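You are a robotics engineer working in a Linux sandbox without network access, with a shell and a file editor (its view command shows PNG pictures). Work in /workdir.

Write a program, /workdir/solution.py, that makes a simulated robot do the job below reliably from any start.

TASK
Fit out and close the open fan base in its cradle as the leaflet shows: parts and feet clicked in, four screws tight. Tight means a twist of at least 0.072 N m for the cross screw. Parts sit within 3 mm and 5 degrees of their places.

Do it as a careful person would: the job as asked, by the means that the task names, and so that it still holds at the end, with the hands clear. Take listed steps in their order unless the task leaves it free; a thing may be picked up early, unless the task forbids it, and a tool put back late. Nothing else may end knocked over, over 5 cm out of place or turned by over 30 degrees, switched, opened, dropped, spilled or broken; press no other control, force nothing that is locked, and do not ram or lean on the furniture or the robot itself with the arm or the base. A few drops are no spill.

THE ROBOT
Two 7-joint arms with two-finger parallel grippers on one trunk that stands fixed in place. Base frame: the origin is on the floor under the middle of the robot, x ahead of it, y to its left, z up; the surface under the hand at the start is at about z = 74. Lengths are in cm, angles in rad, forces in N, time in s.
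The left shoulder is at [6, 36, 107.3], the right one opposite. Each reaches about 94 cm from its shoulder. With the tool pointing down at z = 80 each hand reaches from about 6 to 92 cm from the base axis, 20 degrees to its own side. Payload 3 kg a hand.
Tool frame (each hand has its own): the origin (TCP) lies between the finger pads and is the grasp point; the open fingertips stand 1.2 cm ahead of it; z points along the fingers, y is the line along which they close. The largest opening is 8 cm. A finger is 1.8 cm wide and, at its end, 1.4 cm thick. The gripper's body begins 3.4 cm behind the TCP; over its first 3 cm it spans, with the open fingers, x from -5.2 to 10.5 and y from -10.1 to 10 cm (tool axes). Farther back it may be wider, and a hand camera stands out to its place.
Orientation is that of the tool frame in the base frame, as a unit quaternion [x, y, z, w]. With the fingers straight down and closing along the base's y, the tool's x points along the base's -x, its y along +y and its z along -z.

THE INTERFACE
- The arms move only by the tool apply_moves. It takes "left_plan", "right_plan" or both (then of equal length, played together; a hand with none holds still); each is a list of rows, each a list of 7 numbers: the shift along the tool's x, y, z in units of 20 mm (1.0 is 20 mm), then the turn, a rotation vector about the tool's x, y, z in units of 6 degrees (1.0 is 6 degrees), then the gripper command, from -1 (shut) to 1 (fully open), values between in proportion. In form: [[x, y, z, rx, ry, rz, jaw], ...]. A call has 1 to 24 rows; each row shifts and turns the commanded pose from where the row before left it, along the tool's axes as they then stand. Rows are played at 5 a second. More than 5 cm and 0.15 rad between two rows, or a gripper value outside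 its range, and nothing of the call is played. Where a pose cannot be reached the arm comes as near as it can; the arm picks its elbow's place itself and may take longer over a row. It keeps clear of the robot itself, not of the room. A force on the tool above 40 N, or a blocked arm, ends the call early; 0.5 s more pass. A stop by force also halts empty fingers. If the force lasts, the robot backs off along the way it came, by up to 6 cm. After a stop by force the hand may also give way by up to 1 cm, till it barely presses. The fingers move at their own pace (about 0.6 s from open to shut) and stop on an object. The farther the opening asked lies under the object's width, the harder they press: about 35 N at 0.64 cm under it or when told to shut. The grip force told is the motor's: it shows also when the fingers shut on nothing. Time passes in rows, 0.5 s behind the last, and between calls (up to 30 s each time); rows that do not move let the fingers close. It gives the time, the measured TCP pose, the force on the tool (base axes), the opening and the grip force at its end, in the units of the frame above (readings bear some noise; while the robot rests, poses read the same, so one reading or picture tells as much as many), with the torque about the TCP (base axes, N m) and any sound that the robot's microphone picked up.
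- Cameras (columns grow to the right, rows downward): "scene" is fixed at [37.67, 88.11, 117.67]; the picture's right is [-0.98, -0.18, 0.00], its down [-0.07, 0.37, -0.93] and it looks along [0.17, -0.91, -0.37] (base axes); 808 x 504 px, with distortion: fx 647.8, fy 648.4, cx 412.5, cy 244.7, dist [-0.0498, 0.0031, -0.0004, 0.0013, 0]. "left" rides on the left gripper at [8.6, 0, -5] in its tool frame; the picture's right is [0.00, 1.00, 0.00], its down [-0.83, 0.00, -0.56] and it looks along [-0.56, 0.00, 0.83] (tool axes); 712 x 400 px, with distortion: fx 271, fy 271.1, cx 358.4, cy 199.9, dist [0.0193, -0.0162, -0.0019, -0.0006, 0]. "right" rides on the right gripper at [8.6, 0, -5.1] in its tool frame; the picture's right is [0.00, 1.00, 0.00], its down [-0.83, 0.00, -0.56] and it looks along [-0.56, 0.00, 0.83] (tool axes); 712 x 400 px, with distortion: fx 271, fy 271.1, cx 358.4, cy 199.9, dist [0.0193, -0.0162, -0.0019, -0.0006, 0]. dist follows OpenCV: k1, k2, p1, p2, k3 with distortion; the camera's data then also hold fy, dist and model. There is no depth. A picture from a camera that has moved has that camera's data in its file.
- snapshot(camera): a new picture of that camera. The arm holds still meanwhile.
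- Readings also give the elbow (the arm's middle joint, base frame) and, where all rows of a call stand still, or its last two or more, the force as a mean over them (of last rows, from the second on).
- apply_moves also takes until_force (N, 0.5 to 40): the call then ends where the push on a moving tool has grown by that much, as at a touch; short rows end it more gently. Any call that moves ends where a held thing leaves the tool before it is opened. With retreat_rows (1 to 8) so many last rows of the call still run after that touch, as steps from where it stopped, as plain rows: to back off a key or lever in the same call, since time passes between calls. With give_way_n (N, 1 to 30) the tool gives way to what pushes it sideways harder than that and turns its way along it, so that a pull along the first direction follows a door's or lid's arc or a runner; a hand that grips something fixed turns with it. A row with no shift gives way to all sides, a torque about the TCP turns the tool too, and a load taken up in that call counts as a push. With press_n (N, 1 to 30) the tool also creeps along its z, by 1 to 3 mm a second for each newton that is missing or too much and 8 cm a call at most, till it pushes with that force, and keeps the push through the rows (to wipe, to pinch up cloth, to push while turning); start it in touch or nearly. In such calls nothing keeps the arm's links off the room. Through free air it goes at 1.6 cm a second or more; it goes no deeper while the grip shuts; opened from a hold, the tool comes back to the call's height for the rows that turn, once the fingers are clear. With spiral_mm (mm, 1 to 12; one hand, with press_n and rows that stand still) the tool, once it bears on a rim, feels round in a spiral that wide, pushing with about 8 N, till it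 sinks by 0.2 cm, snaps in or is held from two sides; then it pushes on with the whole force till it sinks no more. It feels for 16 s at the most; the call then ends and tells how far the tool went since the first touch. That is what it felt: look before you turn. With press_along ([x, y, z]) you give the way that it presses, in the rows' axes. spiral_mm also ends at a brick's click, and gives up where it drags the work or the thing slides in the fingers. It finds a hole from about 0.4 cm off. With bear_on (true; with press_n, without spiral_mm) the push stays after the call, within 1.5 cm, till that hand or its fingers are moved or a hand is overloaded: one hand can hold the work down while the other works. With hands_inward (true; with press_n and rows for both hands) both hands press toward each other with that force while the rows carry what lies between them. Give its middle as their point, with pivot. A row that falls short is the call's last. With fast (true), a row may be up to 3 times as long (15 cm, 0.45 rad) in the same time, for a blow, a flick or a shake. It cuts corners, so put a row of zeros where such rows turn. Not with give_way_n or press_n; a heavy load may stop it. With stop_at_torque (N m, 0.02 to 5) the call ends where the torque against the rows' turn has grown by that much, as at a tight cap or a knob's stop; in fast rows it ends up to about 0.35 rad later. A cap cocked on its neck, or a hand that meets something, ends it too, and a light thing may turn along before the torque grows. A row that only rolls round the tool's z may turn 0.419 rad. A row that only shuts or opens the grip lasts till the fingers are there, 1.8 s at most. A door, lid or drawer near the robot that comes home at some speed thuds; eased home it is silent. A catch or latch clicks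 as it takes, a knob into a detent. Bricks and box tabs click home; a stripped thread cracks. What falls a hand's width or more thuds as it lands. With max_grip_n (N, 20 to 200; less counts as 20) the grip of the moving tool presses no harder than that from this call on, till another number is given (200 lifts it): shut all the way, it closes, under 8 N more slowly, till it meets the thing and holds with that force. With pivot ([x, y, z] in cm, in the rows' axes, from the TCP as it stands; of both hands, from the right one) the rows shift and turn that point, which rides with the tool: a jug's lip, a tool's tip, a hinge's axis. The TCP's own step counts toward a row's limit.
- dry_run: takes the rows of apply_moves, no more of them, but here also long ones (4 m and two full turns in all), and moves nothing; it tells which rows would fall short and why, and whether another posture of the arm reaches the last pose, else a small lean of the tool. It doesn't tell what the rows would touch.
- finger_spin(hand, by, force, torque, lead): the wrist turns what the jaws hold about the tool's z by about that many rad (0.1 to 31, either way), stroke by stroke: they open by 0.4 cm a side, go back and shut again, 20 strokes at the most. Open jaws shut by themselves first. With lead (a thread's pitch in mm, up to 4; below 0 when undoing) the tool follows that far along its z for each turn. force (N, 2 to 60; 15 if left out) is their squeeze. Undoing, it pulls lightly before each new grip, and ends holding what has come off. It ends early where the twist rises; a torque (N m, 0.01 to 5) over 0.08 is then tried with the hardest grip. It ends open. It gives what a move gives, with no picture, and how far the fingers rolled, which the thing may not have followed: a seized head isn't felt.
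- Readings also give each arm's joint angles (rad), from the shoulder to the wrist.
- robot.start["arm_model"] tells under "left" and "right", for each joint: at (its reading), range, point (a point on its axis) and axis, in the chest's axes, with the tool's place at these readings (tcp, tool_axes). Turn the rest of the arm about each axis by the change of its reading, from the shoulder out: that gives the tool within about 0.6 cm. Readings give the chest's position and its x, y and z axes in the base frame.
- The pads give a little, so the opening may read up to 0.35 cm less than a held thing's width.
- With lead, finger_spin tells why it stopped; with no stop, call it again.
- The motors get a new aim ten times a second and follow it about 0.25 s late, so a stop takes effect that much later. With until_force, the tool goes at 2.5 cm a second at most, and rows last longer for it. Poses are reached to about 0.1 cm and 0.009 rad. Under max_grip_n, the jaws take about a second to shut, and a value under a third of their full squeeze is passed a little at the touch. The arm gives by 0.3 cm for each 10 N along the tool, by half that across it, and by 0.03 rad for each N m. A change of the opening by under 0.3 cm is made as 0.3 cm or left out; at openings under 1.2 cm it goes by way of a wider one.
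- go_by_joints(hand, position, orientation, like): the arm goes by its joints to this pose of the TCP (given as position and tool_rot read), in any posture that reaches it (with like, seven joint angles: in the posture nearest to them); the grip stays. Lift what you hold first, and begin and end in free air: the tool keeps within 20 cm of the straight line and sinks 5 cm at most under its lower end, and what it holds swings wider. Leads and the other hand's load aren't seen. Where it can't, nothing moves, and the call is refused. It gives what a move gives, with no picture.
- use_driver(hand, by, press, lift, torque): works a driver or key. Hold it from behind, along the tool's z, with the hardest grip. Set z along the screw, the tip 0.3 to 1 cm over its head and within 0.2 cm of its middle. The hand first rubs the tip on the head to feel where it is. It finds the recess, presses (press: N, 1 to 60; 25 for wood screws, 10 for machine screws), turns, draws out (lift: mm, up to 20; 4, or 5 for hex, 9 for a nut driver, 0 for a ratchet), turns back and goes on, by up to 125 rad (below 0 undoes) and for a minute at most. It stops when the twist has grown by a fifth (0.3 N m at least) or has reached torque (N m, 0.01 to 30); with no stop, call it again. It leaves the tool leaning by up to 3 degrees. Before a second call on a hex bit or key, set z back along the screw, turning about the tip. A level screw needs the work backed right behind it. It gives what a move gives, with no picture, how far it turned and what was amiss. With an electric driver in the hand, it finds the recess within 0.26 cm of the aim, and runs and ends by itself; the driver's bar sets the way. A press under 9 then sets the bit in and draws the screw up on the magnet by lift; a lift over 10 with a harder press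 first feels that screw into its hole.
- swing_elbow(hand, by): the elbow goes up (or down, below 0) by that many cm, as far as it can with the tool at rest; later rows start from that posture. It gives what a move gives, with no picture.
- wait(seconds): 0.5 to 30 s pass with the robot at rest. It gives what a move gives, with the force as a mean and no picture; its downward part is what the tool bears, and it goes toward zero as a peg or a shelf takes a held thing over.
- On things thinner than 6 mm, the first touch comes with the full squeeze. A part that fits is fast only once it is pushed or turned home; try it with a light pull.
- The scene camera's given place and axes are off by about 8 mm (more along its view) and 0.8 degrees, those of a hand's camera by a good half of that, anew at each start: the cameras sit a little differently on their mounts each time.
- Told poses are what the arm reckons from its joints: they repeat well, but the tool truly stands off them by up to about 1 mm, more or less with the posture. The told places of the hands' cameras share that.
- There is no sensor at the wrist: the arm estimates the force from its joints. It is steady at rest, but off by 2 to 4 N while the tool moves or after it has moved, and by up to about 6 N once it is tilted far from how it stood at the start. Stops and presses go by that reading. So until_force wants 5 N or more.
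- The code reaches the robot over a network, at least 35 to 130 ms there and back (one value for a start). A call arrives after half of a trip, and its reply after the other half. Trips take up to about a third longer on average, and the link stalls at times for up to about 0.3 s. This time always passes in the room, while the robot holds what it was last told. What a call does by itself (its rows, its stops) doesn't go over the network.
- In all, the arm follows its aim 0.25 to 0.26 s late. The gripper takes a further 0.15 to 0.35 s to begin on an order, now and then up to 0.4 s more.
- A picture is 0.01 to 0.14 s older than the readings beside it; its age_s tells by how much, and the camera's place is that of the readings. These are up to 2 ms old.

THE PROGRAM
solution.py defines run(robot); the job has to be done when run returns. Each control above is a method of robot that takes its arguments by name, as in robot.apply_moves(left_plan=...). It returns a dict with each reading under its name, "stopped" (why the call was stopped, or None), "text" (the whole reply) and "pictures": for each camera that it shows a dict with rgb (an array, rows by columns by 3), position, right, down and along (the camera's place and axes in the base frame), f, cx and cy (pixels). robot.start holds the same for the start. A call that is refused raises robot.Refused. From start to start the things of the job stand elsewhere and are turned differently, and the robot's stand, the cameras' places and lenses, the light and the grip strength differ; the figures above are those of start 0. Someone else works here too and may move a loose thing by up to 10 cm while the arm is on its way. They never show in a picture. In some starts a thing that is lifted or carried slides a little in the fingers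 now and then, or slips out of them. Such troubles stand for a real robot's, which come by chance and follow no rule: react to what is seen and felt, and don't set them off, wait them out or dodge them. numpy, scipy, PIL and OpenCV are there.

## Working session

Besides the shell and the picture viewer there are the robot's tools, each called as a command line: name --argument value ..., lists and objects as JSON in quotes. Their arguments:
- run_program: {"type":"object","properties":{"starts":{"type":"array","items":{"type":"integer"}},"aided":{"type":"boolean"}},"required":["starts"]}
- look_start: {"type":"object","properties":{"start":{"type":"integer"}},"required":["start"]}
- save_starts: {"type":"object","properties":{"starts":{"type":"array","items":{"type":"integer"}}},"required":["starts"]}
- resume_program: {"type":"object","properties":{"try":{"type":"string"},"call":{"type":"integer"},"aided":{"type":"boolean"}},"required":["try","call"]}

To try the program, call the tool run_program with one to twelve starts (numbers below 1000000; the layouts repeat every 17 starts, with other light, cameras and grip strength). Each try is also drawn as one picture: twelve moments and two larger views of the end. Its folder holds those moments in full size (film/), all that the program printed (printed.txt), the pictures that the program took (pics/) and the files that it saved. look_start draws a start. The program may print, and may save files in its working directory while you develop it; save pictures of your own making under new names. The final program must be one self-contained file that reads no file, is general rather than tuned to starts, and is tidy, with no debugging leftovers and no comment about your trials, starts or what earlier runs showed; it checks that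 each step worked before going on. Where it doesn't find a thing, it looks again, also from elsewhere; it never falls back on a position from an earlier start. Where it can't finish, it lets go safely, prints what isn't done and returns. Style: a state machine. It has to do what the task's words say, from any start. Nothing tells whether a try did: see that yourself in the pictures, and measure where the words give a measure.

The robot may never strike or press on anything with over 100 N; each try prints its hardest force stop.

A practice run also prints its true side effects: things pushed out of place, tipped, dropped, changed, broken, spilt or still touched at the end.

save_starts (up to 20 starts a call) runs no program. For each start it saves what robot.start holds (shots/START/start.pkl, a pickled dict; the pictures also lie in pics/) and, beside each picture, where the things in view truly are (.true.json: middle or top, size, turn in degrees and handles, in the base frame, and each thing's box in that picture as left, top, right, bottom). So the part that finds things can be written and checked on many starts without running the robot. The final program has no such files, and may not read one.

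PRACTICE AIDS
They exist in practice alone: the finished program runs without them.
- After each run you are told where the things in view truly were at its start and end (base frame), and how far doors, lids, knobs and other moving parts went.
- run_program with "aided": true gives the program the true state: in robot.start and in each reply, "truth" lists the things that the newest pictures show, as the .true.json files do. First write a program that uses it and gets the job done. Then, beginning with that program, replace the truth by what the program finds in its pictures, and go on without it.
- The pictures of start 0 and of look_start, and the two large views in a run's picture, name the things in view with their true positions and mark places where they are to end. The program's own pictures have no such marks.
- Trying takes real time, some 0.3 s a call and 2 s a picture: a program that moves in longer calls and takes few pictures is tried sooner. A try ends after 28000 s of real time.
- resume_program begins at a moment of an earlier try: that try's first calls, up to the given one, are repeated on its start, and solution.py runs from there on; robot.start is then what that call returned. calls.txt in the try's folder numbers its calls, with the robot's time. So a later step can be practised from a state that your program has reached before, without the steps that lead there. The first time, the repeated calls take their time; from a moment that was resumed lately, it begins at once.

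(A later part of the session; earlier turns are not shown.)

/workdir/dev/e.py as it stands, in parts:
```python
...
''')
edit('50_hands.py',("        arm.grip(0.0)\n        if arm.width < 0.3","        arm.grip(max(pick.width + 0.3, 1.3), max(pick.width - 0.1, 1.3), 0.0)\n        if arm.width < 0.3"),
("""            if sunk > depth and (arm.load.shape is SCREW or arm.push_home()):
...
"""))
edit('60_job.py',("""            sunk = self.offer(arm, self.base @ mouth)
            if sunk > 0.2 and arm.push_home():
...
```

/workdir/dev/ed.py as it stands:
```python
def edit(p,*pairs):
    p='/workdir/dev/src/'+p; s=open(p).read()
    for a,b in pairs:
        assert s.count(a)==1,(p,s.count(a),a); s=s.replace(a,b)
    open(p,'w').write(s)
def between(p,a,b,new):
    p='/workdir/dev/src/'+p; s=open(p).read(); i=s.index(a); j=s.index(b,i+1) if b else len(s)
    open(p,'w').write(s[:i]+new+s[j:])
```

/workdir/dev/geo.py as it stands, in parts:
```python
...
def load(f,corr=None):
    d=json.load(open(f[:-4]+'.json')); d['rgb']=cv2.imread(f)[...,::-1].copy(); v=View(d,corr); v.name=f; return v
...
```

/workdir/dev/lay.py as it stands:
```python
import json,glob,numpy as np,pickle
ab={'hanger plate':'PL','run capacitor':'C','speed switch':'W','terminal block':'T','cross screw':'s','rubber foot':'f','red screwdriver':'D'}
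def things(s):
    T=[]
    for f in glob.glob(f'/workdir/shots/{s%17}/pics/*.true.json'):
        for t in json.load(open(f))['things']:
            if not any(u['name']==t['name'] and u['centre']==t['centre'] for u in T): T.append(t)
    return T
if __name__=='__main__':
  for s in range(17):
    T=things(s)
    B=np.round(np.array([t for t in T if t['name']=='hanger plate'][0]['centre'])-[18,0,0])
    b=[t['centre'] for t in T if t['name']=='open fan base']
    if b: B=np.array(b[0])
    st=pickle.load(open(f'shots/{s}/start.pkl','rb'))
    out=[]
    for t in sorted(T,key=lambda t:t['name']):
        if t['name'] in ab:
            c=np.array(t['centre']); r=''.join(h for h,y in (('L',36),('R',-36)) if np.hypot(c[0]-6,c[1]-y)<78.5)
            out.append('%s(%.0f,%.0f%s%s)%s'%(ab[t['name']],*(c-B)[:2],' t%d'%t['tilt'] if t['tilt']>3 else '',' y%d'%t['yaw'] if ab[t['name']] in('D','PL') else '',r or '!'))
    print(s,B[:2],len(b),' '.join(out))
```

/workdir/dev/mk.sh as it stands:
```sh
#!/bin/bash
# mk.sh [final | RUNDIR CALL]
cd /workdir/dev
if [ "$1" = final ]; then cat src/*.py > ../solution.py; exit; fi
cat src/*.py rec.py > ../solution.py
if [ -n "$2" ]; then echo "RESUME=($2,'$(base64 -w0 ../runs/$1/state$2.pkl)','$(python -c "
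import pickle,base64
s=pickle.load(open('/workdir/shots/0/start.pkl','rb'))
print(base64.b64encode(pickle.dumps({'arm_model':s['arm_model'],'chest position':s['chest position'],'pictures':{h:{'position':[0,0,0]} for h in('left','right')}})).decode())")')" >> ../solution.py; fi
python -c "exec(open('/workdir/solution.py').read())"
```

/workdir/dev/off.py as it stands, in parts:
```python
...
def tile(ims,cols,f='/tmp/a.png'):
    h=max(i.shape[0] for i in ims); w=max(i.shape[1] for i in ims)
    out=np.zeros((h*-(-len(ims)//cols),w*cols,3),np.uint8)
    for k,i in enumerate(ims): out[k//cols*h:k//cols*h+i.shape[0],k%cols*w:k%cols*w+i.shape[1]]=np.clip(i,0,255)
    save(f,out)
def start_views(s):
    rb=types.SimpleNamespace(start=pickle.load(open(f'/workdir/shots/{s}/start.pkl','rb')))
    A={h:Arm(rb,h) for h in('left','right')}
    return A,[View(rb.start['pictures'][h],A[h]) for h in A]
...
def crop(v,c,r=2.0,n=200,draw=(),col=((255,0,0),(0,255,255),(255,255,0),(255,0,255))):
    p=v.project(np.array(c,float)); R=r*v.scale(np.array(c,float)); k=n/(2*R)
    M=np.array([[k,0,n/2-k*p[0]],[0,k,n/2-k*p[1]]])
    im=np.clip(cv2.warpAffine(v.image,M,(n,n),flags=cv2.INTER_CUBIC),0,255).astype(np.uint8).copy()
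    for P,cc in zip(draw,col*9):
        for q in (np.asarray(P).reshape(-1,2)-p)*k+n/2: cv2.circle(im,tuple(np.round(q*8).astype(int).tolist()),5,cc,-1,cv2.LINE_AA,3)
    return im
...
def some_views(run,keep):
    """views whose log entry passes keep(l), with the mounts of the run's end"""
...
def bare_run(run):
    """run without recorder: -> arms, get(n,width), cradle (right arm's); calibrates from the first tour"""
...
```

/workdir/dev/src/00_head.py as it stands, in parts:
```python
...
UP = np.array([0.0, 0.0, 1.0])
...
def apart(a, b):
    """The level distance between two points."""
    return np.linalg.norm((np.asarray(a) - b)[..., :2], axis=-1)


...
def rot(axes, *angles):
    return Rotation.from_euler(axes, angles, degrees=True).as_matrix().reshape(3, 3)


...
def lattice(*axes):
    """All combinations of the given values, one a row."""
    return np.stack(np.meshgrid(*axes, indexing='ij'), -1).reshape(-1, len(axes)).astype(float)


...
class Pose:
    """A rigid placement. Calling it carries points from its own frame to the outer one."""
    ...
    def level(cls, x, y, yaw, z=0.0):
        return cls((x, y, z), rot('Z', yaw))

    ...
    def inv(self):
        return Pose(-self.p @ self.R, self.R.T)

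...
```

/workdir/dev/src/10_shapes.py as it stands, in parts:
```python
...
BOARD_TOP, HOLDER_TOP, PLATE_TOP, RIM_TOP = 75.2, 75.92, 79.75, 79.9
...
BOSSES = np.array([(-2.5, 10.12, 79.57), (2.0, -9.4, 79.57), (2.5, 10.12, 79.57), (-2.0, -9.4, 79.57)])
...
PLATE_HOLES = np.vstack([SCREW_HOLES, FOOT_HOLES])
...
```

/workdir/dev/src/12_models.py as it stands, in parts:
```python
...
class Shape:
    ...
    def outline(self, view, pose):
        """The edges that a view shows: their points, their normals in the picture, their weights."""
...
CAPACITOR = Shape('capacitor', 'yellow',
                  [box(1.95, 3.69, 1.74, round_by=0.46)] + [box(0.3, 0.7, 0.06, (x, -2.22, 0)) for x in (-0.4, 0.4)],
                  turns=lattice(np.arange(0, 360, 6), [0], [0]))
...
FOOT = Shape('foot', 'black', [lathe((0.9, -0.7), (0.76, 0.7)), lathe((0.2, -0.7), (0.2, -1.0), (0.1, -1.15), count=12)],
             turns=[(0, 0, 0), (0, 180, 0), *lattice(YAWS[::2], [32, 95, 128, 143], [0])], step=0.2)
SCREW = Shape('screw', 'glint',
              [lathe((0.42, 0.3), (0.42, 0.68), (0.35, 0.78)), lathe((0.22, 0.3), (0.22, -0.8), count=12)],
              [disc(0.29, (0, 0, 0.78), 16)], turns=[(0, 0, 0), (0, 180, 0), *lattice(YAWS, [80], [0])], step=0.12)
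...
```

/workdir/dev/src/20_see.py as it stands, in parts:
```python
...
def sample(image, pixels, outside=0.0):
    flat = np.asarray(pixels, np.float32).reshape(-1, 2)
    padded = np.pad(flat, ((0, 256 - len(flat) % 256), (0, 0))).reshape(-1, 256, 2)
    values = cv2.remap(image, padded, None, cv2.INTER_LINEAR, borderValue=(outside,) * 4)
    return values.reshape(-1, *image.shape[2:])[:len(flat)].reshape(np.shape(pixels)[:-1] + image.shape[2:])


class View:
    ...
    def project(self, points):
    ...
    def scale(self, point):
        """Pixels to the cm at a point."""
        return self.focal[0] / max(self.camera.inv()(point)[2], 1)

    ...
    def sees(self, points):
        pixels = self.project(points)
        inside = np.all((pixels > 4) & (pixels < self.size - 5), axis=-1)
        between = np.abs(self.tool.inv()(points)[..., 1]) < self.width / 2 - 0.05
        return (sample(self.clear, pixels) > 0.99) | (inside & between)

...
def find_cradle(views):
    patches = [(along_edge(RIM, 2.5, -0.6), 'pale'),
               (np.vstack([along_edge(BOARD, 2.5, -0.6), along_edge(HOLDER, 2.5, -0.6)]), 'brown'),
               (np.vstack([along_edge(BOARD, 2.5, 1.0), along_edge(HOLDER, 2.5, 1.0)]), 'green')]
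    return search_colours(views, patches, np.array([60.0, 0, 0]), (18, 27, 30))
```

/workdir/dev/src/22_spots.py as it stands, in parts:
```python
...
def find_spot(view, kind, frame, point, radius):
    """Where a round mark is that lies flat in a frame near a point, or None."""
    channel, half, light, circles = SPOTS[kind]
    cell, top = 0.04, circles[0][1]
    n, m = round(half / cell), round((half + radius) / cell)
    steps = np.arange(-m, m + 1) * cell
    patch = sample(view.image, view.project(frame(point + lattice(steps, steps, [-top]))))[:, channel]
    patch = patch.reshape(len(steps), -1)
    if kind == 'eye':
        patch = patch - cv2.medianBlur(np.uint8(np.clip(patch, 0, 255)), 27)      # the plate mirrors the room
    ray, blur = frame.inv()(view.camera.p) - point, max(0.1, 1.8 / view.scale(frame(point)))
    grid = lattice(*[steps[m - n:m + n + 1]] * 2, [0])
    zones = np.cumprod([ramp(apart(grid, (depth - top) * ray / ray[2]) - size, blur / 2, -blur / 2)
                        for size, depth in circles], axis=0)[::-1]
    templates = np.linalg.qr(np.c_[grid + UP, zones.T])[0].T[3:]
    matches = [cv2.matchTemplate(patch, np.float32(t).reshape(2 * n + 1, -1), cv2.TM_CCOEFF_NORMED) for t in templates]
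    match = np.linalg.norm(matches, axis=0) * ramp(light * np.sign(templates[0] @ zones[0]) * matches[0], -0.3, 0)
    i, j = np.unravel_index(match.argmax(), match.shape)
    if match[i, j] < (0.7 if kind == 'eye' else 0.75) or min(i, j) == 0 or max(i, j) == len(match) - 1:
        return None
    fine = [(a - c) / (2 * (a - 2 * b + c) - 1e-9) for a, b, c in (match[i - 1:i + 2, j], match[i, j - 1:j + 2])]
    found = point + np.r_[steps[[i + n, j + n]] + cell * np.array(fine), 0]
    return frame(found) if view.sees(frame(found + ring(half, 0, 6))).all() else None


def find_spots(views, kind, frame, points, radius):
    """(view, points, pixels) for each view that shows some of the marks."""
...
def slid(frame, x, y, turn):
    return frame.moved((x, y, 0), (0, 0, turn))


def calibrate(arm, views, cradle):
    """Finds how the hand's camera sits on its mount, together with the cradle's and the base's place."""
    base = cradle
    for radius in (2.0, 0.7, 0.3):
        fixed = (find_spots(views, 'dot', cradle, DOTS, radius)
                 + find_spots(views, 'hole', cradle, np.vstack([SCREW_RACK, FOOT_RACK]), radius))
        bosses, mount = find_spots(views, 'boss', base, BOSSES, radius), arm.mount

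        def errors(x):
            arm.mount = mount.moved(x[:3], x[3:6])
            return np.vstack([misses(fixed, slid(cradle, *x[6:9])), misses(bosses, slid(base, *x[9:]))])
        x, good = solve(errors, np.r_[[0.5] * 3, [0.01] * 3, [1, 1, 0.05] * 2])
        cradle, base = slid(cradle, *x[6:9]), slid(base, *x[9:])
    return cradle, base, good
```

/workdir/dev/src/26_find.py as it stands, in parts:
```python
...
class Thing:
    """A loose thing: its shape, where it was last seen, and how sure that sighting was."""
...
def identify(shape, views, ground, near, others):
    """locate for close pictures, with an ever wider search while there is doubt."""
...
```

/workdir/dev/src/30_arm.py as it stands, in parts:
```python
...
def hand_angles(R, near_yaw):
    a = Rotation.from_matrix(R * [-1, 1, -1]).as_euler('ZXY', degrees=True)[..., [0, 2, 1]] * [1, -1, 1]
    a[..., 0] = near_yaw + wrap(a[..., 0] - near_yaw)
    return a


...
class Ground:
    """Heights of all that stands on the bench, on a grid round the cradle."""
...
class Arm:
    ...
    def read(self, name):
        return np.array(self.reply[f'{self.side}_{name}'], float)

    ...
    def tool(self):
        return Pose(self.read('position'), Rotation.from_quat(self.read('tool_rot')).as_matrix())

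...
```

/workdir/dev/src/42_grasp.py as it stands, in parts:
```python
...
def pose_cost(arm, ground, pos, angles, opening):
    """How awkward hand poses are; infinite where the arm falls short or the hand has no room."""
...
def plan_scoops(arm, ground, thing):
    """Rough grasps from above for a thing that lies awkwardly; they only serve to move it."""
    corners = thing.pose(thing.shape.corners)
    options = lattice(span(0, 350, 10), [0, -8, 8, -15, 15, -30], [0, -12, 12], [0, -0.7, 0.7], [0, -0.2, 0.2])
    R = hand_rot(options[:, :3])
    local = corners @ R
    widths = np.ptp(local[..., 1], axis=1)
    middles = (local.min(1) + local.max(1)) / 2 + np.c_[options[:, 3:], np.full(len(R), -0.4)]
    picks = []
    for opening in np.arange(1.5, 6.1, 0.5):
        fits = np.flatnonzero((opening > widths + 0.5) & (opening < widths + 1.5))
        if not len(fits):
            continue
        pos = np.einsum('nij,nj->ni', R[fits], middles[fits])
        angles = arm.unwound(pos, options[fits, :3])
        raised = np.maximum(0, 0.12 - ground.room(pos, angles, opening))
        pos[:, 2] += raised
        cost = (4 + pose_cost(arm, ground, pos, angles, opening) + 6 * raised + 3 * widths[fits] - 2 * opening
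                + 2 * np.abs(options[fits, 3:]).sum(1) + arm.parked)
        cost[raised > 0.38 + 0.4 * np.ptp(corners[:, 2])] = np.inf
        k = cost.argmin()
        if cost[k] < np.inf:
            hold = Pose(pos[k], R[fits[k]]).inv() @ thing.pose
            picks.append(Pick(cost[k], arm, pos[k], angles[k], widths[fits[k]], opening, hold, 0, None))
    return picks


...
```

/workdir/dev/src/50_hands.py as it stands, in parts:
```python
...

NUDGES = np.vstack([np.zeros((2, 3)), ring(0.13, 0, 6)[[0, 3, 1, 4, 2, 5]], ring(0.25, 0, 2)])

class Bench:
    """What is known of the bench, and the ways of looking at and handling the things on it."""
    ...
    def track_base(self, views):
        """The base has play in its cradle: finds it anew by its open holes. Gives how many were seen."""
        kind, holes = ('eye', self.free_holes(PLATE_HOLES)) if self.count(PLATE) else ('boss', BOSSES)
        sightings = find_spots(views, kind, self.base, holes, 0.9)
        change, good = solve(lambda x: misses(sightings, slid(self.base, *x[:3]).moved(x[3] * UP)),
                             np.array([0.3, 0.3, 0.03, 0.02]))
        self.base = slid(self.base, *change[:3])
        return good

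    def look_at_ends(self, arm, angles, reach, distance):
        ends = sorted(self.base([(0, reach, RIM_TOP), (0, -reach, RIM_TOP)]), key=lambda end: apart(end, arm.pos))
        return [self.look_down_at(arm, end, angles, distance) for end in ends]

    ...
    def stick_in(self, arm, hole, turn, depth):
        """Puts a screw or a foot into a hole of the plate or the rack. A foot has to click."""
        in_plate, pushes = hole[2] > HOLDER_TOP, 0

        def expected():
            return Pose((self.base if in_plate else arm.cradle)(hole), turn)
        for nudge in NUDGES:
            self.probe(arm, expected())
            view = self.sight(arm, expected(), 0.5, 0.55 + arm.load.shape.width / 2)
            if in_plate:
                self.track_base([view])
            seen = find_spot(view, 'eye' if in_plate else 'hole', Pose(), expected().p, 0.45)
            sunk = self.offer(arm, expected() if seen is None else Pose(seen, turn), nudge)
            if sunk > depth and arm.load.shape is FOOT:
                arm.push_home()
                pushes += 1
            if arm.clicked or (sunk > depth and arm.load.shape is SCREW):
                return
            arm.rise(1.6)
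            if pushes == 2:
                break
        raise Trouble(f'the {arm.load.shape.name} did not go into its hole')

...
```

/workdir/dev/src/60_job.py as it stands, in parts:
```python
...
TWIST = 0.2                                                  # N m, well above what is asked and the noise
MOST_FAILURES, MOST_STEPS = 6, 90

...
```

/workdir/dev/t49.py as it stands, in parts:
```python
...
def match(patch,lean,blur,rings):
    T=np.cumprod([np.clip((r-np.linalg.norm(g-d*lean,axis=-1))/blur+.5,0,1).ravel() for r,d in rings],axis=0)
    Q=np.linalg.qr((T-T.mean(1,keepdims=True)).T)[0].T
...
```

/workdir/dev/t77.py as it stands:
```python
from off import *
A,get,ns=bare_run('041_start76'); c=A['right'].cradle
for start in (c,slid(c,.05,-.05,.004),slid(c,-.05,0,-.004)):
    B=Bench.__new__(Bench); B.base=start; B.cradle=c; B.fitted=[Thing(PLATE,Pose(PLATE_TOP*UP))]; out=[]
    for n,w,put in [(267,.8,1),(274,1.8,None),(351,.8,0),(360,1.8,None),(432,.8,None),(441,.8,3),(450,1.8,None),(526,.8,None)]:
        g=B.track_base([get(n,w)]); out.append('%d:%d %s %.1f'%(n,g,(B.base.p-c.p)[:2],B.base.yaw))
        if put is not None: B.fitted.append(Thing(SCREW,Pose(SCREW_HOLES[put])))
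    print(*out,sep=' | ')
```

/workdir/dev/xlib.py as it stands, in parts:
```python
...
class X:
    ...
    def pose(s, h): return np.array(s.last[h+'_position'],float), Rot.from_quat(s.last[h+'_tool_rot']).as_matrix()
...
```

View /tmp/a.png

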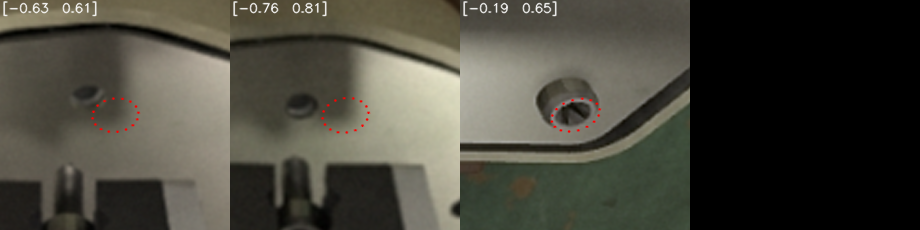

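```bash
cd /workdir/dev && cat > t79.py <<'E'
from off import *
import re
def rms(v,f):
    st=np.arange(-34,35)*.04; P=sample(v.image,v.project(f+lattice(st,st,[0])))[:,1].reshape(69,69)
    m=cv2.medianBlur(np.uint8(np.clip(P,0,255)),27); return (P-m)[22:47,22:47].std(), m[34,34]
rows=[]
for f in sorted(glob.glob('/workdir/runs/03[1-48]_start*/log.txt'))[int(sys.argv[1])::2]:
    run=f.split('/')[-2]; seq=[]; L=open(f).read().splitlines(); filled=set()
    for l in L:
        m=re.match(r'\d+ t\d+  base \[(\d+)\] (\d+) \[(.*?)\] (\S+)',l)
        if m: seq.append((int(m[1]),Pose.level(*np.array(m[3].split(),float),float(m[4]))))
    V=some_views(run,lambda l:l['n'] in dict(seq)); last=None
    for n,base in seq:
        v=V[n]; H=PLATE_HOLES+PLATE_TOP*UP; near=apart(base(H),v.tool.p).argmin()
        if 'run_down' in v.log['tag']: filled.add(near)
        if v.log['load'] and v.log['load'][0]=='foot':
            near=4+apart(base(H[4:]),v.tool.p).argmin()
            if last is not None and last!=near: filled.add(last)
            last=near
        c=Pose(*v.log['cradle'])
        for i,p in enumerate(H):
            if i not in filled and v.sees(c(p)):
                g=find_spot(v,'eye',c,p,.9)
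                rows.append((run,n,i,*((-1,0,0) if g is None else (apart(g,base(p)),*rms(v,g))),v.scale(c(p)),-1 if g is None else apart(g,c(p))))
pickle.dump(rows,open('/tmp/eye%s.pkl'%sys.argv[1],'wb'))
E
cat > t80.py <<'E'
import pickle,numpy as np
R=pickle.load(open('/tmp/eye0.pkl','rb'))+pickle.load(open('/tmp/eye1.pkl','rb'))
T=[r for r in R if 0<=r[3]<.3 and r[7]<.75]; print(len(R),'true',len(T),'none',sum(r[3]<0 for r in R))
print('true rms',np.percentile([r[4] for r in T],[0,1,5,25,50]).round(1),'rel',np.percentile([r[4]/r[5] for r in T],[0,1,5,25,50]).round(3))
for r in R:
    if r[3]>=.3 or r[7]>=.75: print(*r[:3],'off %.2f rms %.1f lvl %d scale %.0f nominal %.2f'%r[3:])
E
(ulimit -v 3000000; timeout 560 python t79.py 0 &  timeout 560 python t79.py 1; wait); python t80.py
```

```text
1354 true 1244 none 96
true rms [ 4.7  6.9 10.4 19.9 32.5] rel [0.064 0.088 0.128 0.209 0.271]
032_start66 381 0 off 0.35 rms 16.3 lvl 132 scale 27 nominal 0.36
034_start57 795 6 off 1.03 rms 4.3 lvl 83 scale 9 nominal 0.74
034_start65 247 2 off 0.74 rms 23.3 lvl 138 scale 15 nominal 0.66
034_start65 247 4 off 0.74 rms 27.1 lvl 132 scale 14 nominal 0.66
034_start65 327 5 off 0.85 rms 40.6 lvl 182 scale 17 nominal 0.75
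034_start65 336 2 off 0.41 rms 22.9 lvl 150 scale 18 nominal 0.20
034_start65 336 5 off 0.68 rms 41.9 lvl 182 scale 17 nominal 0.70
034_start65 416 5 off 0.53 rms 48.2 lvl 195 scale 21 nominal 0.52
034_start65 496 4 off 0.54 rms 26.3 lvl 107 scale 20 nominal 0.73
034_start65 744 4 off 0.46 rms 33.3 lvl 102 scale 25 nominal 0.52
038_start70 744 6 off 1.23 rms 6.7 lvl 123 scale 46 nominal 0.80
038_start73 334 3 off 0.01 rms 9.3 lvl 112 scale 23 nominal 1.11
038_start73 355 2 off 0.40 rms 15.6 lvl 121 scale 17 nominal 0.16
038_start72 446 2 off 0.37 rms 28.7 lvl 109 scale 18 nominal 0.21
```

```bash
cd /workdir && cp dev/src/22_spots.py /tmp/old_spots.py && python - <<'E'
import sys
sys.path.insert(0,'/workdir/dev')
from ed import *
edit('22_spots.py',
('"""Where a round mark is that lies flat in a frame near a point, or None."""','"""Where a round mark is that lies flat in a frame near a point, or None. Of several, the boldest counts."""'),
("""    i, j = np.unravel_index(match.argmax(), match.shape)
    if match[i, j] < (0.7 if kind == 'eye' else 0.75) or min(i, j) == 0 or max(i, j) == len(match) - 1:
        return None
""","""    within = np.hypot(steps[n:-n], steps[n:-n, None]) < steps[-n - 2]
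    peaks = within & (match == cv2.dilate(match, np.ones((15, 15)))) & (match > (0.7 if kind == 'eye' else 0.75))
    if not peaks.any():
        return None
    i, j = max(zip(*peaks.nonzero()), key=lambda at: match[at] ** 3 * patch[at[0]:, at[1]:][:2 * n + 1, :2 * n + 1].std())
"""),
("for radius in (2.0, 0.7, 0.3):","for radius in (2.3, 0.8, 0.36):"))
edit('50_hands.py',
("find_spots(views, kind, self.base, holes, 0.9)","find_spots(views, kind, self.cradle, holes, 0.9)"),
("Pose(), expected().p, 0.45)","Pose(), expected().p, 0.52)"))
E
cd dev; (ulimit -v 3000000; timeout 560 python t79.py 0 &  timeout 560 python t79.py 1; wait); python t80.py | grep -v start65; python t77.py | head -1
cat > t81.py <<'E'
from off import *
import off,re
new=off.find_spot,off.calibrate; exec(open('/tmp/old_spots.py').read(),off.__dict__); old=off.find_spot,off.calibrate
for f in sorted(glob.glob('/workdir/runs/03[1-48]_start*/log.txt'))[int(sys.argv[1])::2]:
    run=f.split('/')[-2]; L=pickle.load(open(f[:-7]+'views.pkl','rb')); ns=[l['n'] for l in L[:14]]
    pairs=[eval(m) for m in re.findall(r'  base (\[\d+, \d+\])',open(f).read())][:5]
    V=some_views(run,lambda l:l['n'] in ns+sum(pairs,[])); c0=find_cradle([V[n] for n in ns[:2]])[0]; out=[]
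    for k,(off.find_spot,cal) in enumerate((old,new)):
        c=c0; o=[]; G=[]
        for own in(ns[2:8],ns[8:14]):
            a=V[own[0]].arm; a.mount=Pose(); c,b,g=cal(a,[V[n] for n in own],c); a.cradle=c; o+=[*c.p[:2],*a.mount.p]; G.append(g)
        for p in pairs:
            B=Bench.__new__(Bench); B.fitted=[]; B.base=Pose(*V[p[0]].log['base']); B.cradle=V[p[0]].arm.cradle if k else B.base
            G.append(B.track_base([V[n] for n in p])); o+=[*B.base.p[:2],B.base.yaw/6]
        out.append((np.array(o),np.array(G)))
    d=np.abs(out[0][0]-out[1][0]).max(); dg=out[1][1]-out[0][1]
    print(run[-2:],*(('%.3f'%d,dg,out[1][1]) if d>.01 or dg.any() else ()),end='; ',flush=True)
E
(ulimit -v 3000000; timeout 500 python t81.py 0 >/tmp/o0.txt 2>&1 &  timeout 500 python t81.py 1 > /tmp/o1.txt 2>&1; wait); cat /tmp/o0.txt /tmp/o1.txt
```

```text
1354 true 1244 none 96
true rms [ 4.7  6.9 10.4 19.9 32.5] rel [0.064 0.088 0.128 0.209 0.271]
032_start66 381 0 off 0.35 rms 16.3 lvl 132 scale 27 nominal 0.36
034_start57 795 6 off 1.03 rms 4.3 lvl 83 scale 9 nominal 0.74
038_start70 744 6 off 1.23 rms 6.7 lvl 123 scale 46 nominal 0.80
038_start73 334 3 off 0.81 rms 11.4 lvl 65 scale 23 nominal 0.30
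038_start73 355 2 off 0.40 rms 15.6 lvl 121 scale 17 nominal 0.16
038_start72 446 2 off 0.37 rms 28.7 lvl 109 scale 18 nominal 0.21
267:3 [-0.04 -0.05] 0.2 | 274:3 [ 0.   -0.13] 0.1 | 351:1 [0.1  0.02] -0.6 | 360:2 [0.11 0.05] -0.7 | 432:2 [-0.13 -0.11] -1.5 | 441:1 [-0.13 -0.03] -1.6 | 450:1 [-0.11  0.  ] -1.6 | 526:2 [-0.2  -0.12] -2.7
34; 39; 45; 52; 60; 66; 51; 55; 58; 57; 61; 65; 64; 70; 73; 38; 43; 50; 54; 62; 67; 53; 56; 71; 59; 63; 69; 68; 72; 74; 
```

```bash
cd /workdir && python - <<'E'
import sys
sys.path.insert(0,'/workdir/dev')
from ed import *
edit('50_hands.py',
("find_spots(views, kind, self.cradle, holes, 0.9)","find_spots(views, kind, self.cradle, holes, PLAY)"),
("""        self.base = slid(self.base, *change[:3])
        return good
""","""        base = slid(self.base, *change[:3])
        if apart(base(BOSSES), self.cradle(BOSSES)).max() > PLAY:
            return 0
        self.base = base
        return good
"""),
("""NUDGES = np.vstack(""","""PLAY = 0.9                                     # how far the base's ends may stand off the middle of the cradle
NUDGES = np.vstack("""))
E
cd dev; cat > t82.py <<'E'
from off import *
A,get,ns=bare_run(sys.argv[1]); lo,hi=map(int,sys.argv[2:4])
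print(*['%d%s'%(n,get(n).tool.p.round().astype(int)) for n in ns if lo<=n<=hi and get(n).tool.p[2]<float(sys.argv[4])])
E
python t82.py 041_start75 250 800 79.2
```

```text
257[71  1 79] 269[ 60 -21  78] 271[ 60 -18  78] 289[77  1 78] 412[43 10 79] 540[ 66 -15  79] 635[69 -1 78] 652[69 -1 78] 668[69 -1 78] 682[69 -1 78] 698[69 -1 78] 719[38 10 78] 735[41 10 78] 757[37 10 78] 768[ 61 -20  78] 770[ 62 -18  78] 781[ 61 -20  78] 783[ 61 -18  78]
```

```bash
cd /workdir/dev; cat > t83.py <<'E'
from off import *
A,get,ns=bare_run('041_start75'); ims=[]
for n in (635,652,668,682,698):
    k=ns.index(n); V=[get(m) for m in ns[k-3:k]]; c=V[0].arm.cradle; g=Ground(c,True)
    for v in V: v.ground=g
    t=identify(SCREW,V,g,np.array([68.8,-1,74.4]),[]); v=get(n,2)
    print(n,v.arm.side,'%.2f'%t.score,'screw',c.inv()(t.pose.p),'axis',t.pose.R[:,2],'tcp',c.inv()(v.tool.p-2.5*UP),hand_angles(v.tool.R,0).round())
    if n in(635,698): ims+=[crop(w,t.pose.p,2.5,300,[w.project(SCREW.outline(w,t.pose)[0])]) for w in (V[0],V[1],v)]
tile(ims,3)
E
python t83.py
```

```text
635 right 0.59 screw [ 9.46 -1.81 74.73] axis [ 0.01  0.   -1.  ] tcp [10.18 -1.8  75.79] [180.   0.  -0.]
652 right 0.54 screw [ 9.46 -1.89 74.7 ] axis [-0.   -0.01 -1.  ] tcp [10.19 -1.93 75.81] [-180.    0.    0.]
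668 right 0.63 screw [ 9.47 -1.91 74.71] axis [ 0.01  0.   -1.  ] tcp [10.16 -1.83 75.85] [180.   0.  -0.]
682 right 0.58 screw [ 9.47 -1.97 74.71] axis [-0.  0. -1.] tcp [10.1  -1.95 75.79] [180.  -0.   0.]
698 right 0.60 screw [ 9.45 -1.98 74.69] axis [-0.   -0.01 -1.  ] tcp [10.2  -1.98 75.5 ] [180.   8.   0.]
```

View /tmp/a.png

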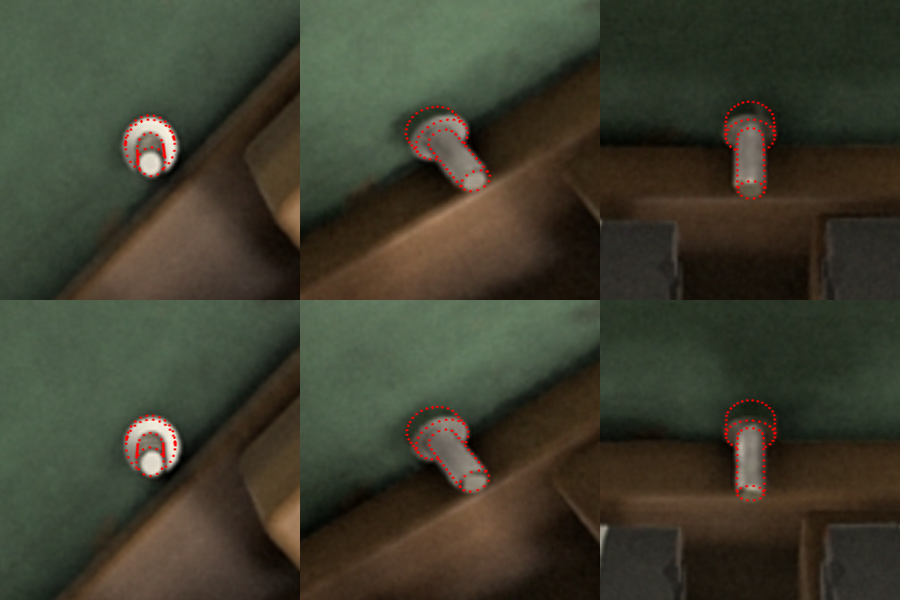

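```bash
cd /workdir && cp dev/src/42_grasp.py /tmp/old_grasp.py && python - <<'E'
import sys
sys.path.insert(0,'/workdir/dev')
from ed import *
edit('42_grasp.py',
("""        cost = (4 + pose_cost(arm, ground, pos, angles, opening) + 6 * raised + 3 * widths[fits] - 2 * opening
                + 2 * np.abs(options[fits, 3:]).sum(1) + arm.parked)
""","""        _, across, ahead = ((corners - pos[:, None]) @ R[fits]).T
        unreached = widths[fits] - np.ptp(across * (ahead < 1.1), axis=0)
        cost = (4 + pose_cost(arm, ground, pos, angles, opening) + 6 * raised + 3 * widths[fits] - 2 * opening
                + 12 * unreached + 2 * np.abs(options[fits, 3:]).sum(1) + arm.parked)
"""))
edit('60_job.py',("MOST_FAILURES, MOST_STEPS = 6, 90","MOST_FAILURES, MOST_STEPS = 8, 100"))
E
cd dev; cat > t84.py <<'E'
from off import *
import off,re
new=off.plan_scoops; exec(open('/tmp/old_grasp.py').read(),off.__dict__); old=off.plan_scoops
A,_=start_views(75); c=Pose.level(59,1,0); g=Ground(c,True)
def best(f,t):
    P=[p for a in A.values() for p in f(a,g,t)]
    if not P: return 'none'
    p=min(P,key=lambda p:p.cost); return '%.1f z%.2f %s'%(p.cost,p.pos[2],p.angles.round())
for sh,xy,R in [(SCREW,(9.46,-1.8),rot('X',180)),(SCREW,(-9.5,3),rot('X',180)),(SCREW,(3,-15.7),rot('X',180)),(SCREW,(10,8),rot('ZX',0,80)),(SCREW,(10,8),rot('ZX',90,80)),(SCREW,(1.5,-15),rot('ZX',90,80)),
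                (FOOT,(.6,-15.8),rot('ZX',90,95)),(FOOT,(.6,-15.8),rot('ZX',0,95)),(FOOT,(-4.7,-16.2),rot('ZX',45,143)),(FOOT,(10,-9),rot('ZX',0,95)),(FOOT,(10,0),rot('X',180)),(CAPACITOR,(10.2,0),np.eye(3))]:
    t=Thing(sh,Pose(c([*xy,74-(sh.corners@R[2]).min()]),R)); a,b=best(old,t),best(new,t); print(sh.name,xy,a,'|',b)
E
python t84.py
```

```text
screw (9.46, -1.8) 9.2 z75.82 [-180.    0.    0.] | 9.4 z75.43 [ 0. -8.  0.]
screw (-9.5, 3) 8.4 z75.43 [0. 8. 0.] | 8.4 z75.43 [0. 8. 0.]
screw (3, -15.7) 6.0 z75.43 [90.  8.  0.] | 6.0 z75.43 [90.  8.  0.]
screw (10, 8) 9.8 z75.43 [ 0. -8.  0.] | 10.2 z75.43 [ 0. -8.  0.]
screw (10, 8) 9.4 z75.43 [-0. -8.  0.] | 9.4 z75.43 [-180.    8.    0.]
screw (1.5, -15) 10.3 z75.43 [-90.  -8.   0.] | 10.9 z75.43 [-90.  -8.   0.]
foot (0.6, -15.8) 6.4 z75.43 [-90.  -8.   0.] | 6.4 z75.43 [-90.  -8.   0.]
foot (0.6, -15.8) 6.5 z75.43 [-90.  -8.   0.] | 6.5 z75.43 [-90.  -8.   0.]
foot (-4.7, -16.2) 7.0 z75.47 [90.  8.  0.] | 7.0 z75.47 [90.  8.  0.]
foot (10, -9) 7.9 z75.43 [180.   8.   0.] | 7.9 z75.43 [180.   8.   0.]
foot (10, 0) 7.6 z75.43 [ 0. -8.  0.] | 7.6 z75.43 [ 0. -8.  0.]
capacitor (10.2, 0) 10.6 z75.43 [ 0. -8.  0.] | 10.6 z75.43 [ 0. -8.  0.]
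```

```bash
cd /workdir && for r in 034_start59 034_start63 038_start68 038_start72; do grep -B1 -E "  ! .*(force|N)" runs/$r/log.txt | grep -v "left the" | grep -B1 -E "  ! \[.*\] [a-z].*(force|push)" | cut -c1-170 | head -4; done; dev/mk.sh final; python dev/lint.py; dev/mk.sh
```

```text
313 t546   roll r tcp [ 66.08 -13.44  81.23] tip None F[ 0.6 -0.4  0.1] M[0.07 0.1  0.  ] w0.78
314 t546   ! [] stopped in row 1 (right hand): the force on the tool passed its limit at 40 N (the readings are from after the stop); the commanded pose is now the measur
518 t871   touch False r tcp [ 68.69 -12.51  76.45] tip None F[-0.9 -0.8  6.1] M[-0.05  0.05  0.36] w1.94
519 t872   ! [] stopped in row 3 (right hand): the force on the tool passed its limit at 40 N (the readings are from after the stop); the commanded pose is now the measur
626 t1017   roll l tcp [56.68 21.11 81.3 ] tip None F[ 0.9 -0.5  0.7] M[-0.21  0.19  0.02] w0.74
630 t1024   ! [] stopped in row 4 (left hand): the force on the tool passed its limit at 40 N (the readings are from after the stop); the commanded pose is now the measur
518 t857   spot 518 hole None
519 t858   ! [] stopped in row 1 (right hand): the force on the tool passed its limit at 40 N (the readings are from after the stop); the commanded pose is now the measur
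2106 lines; long: []
```

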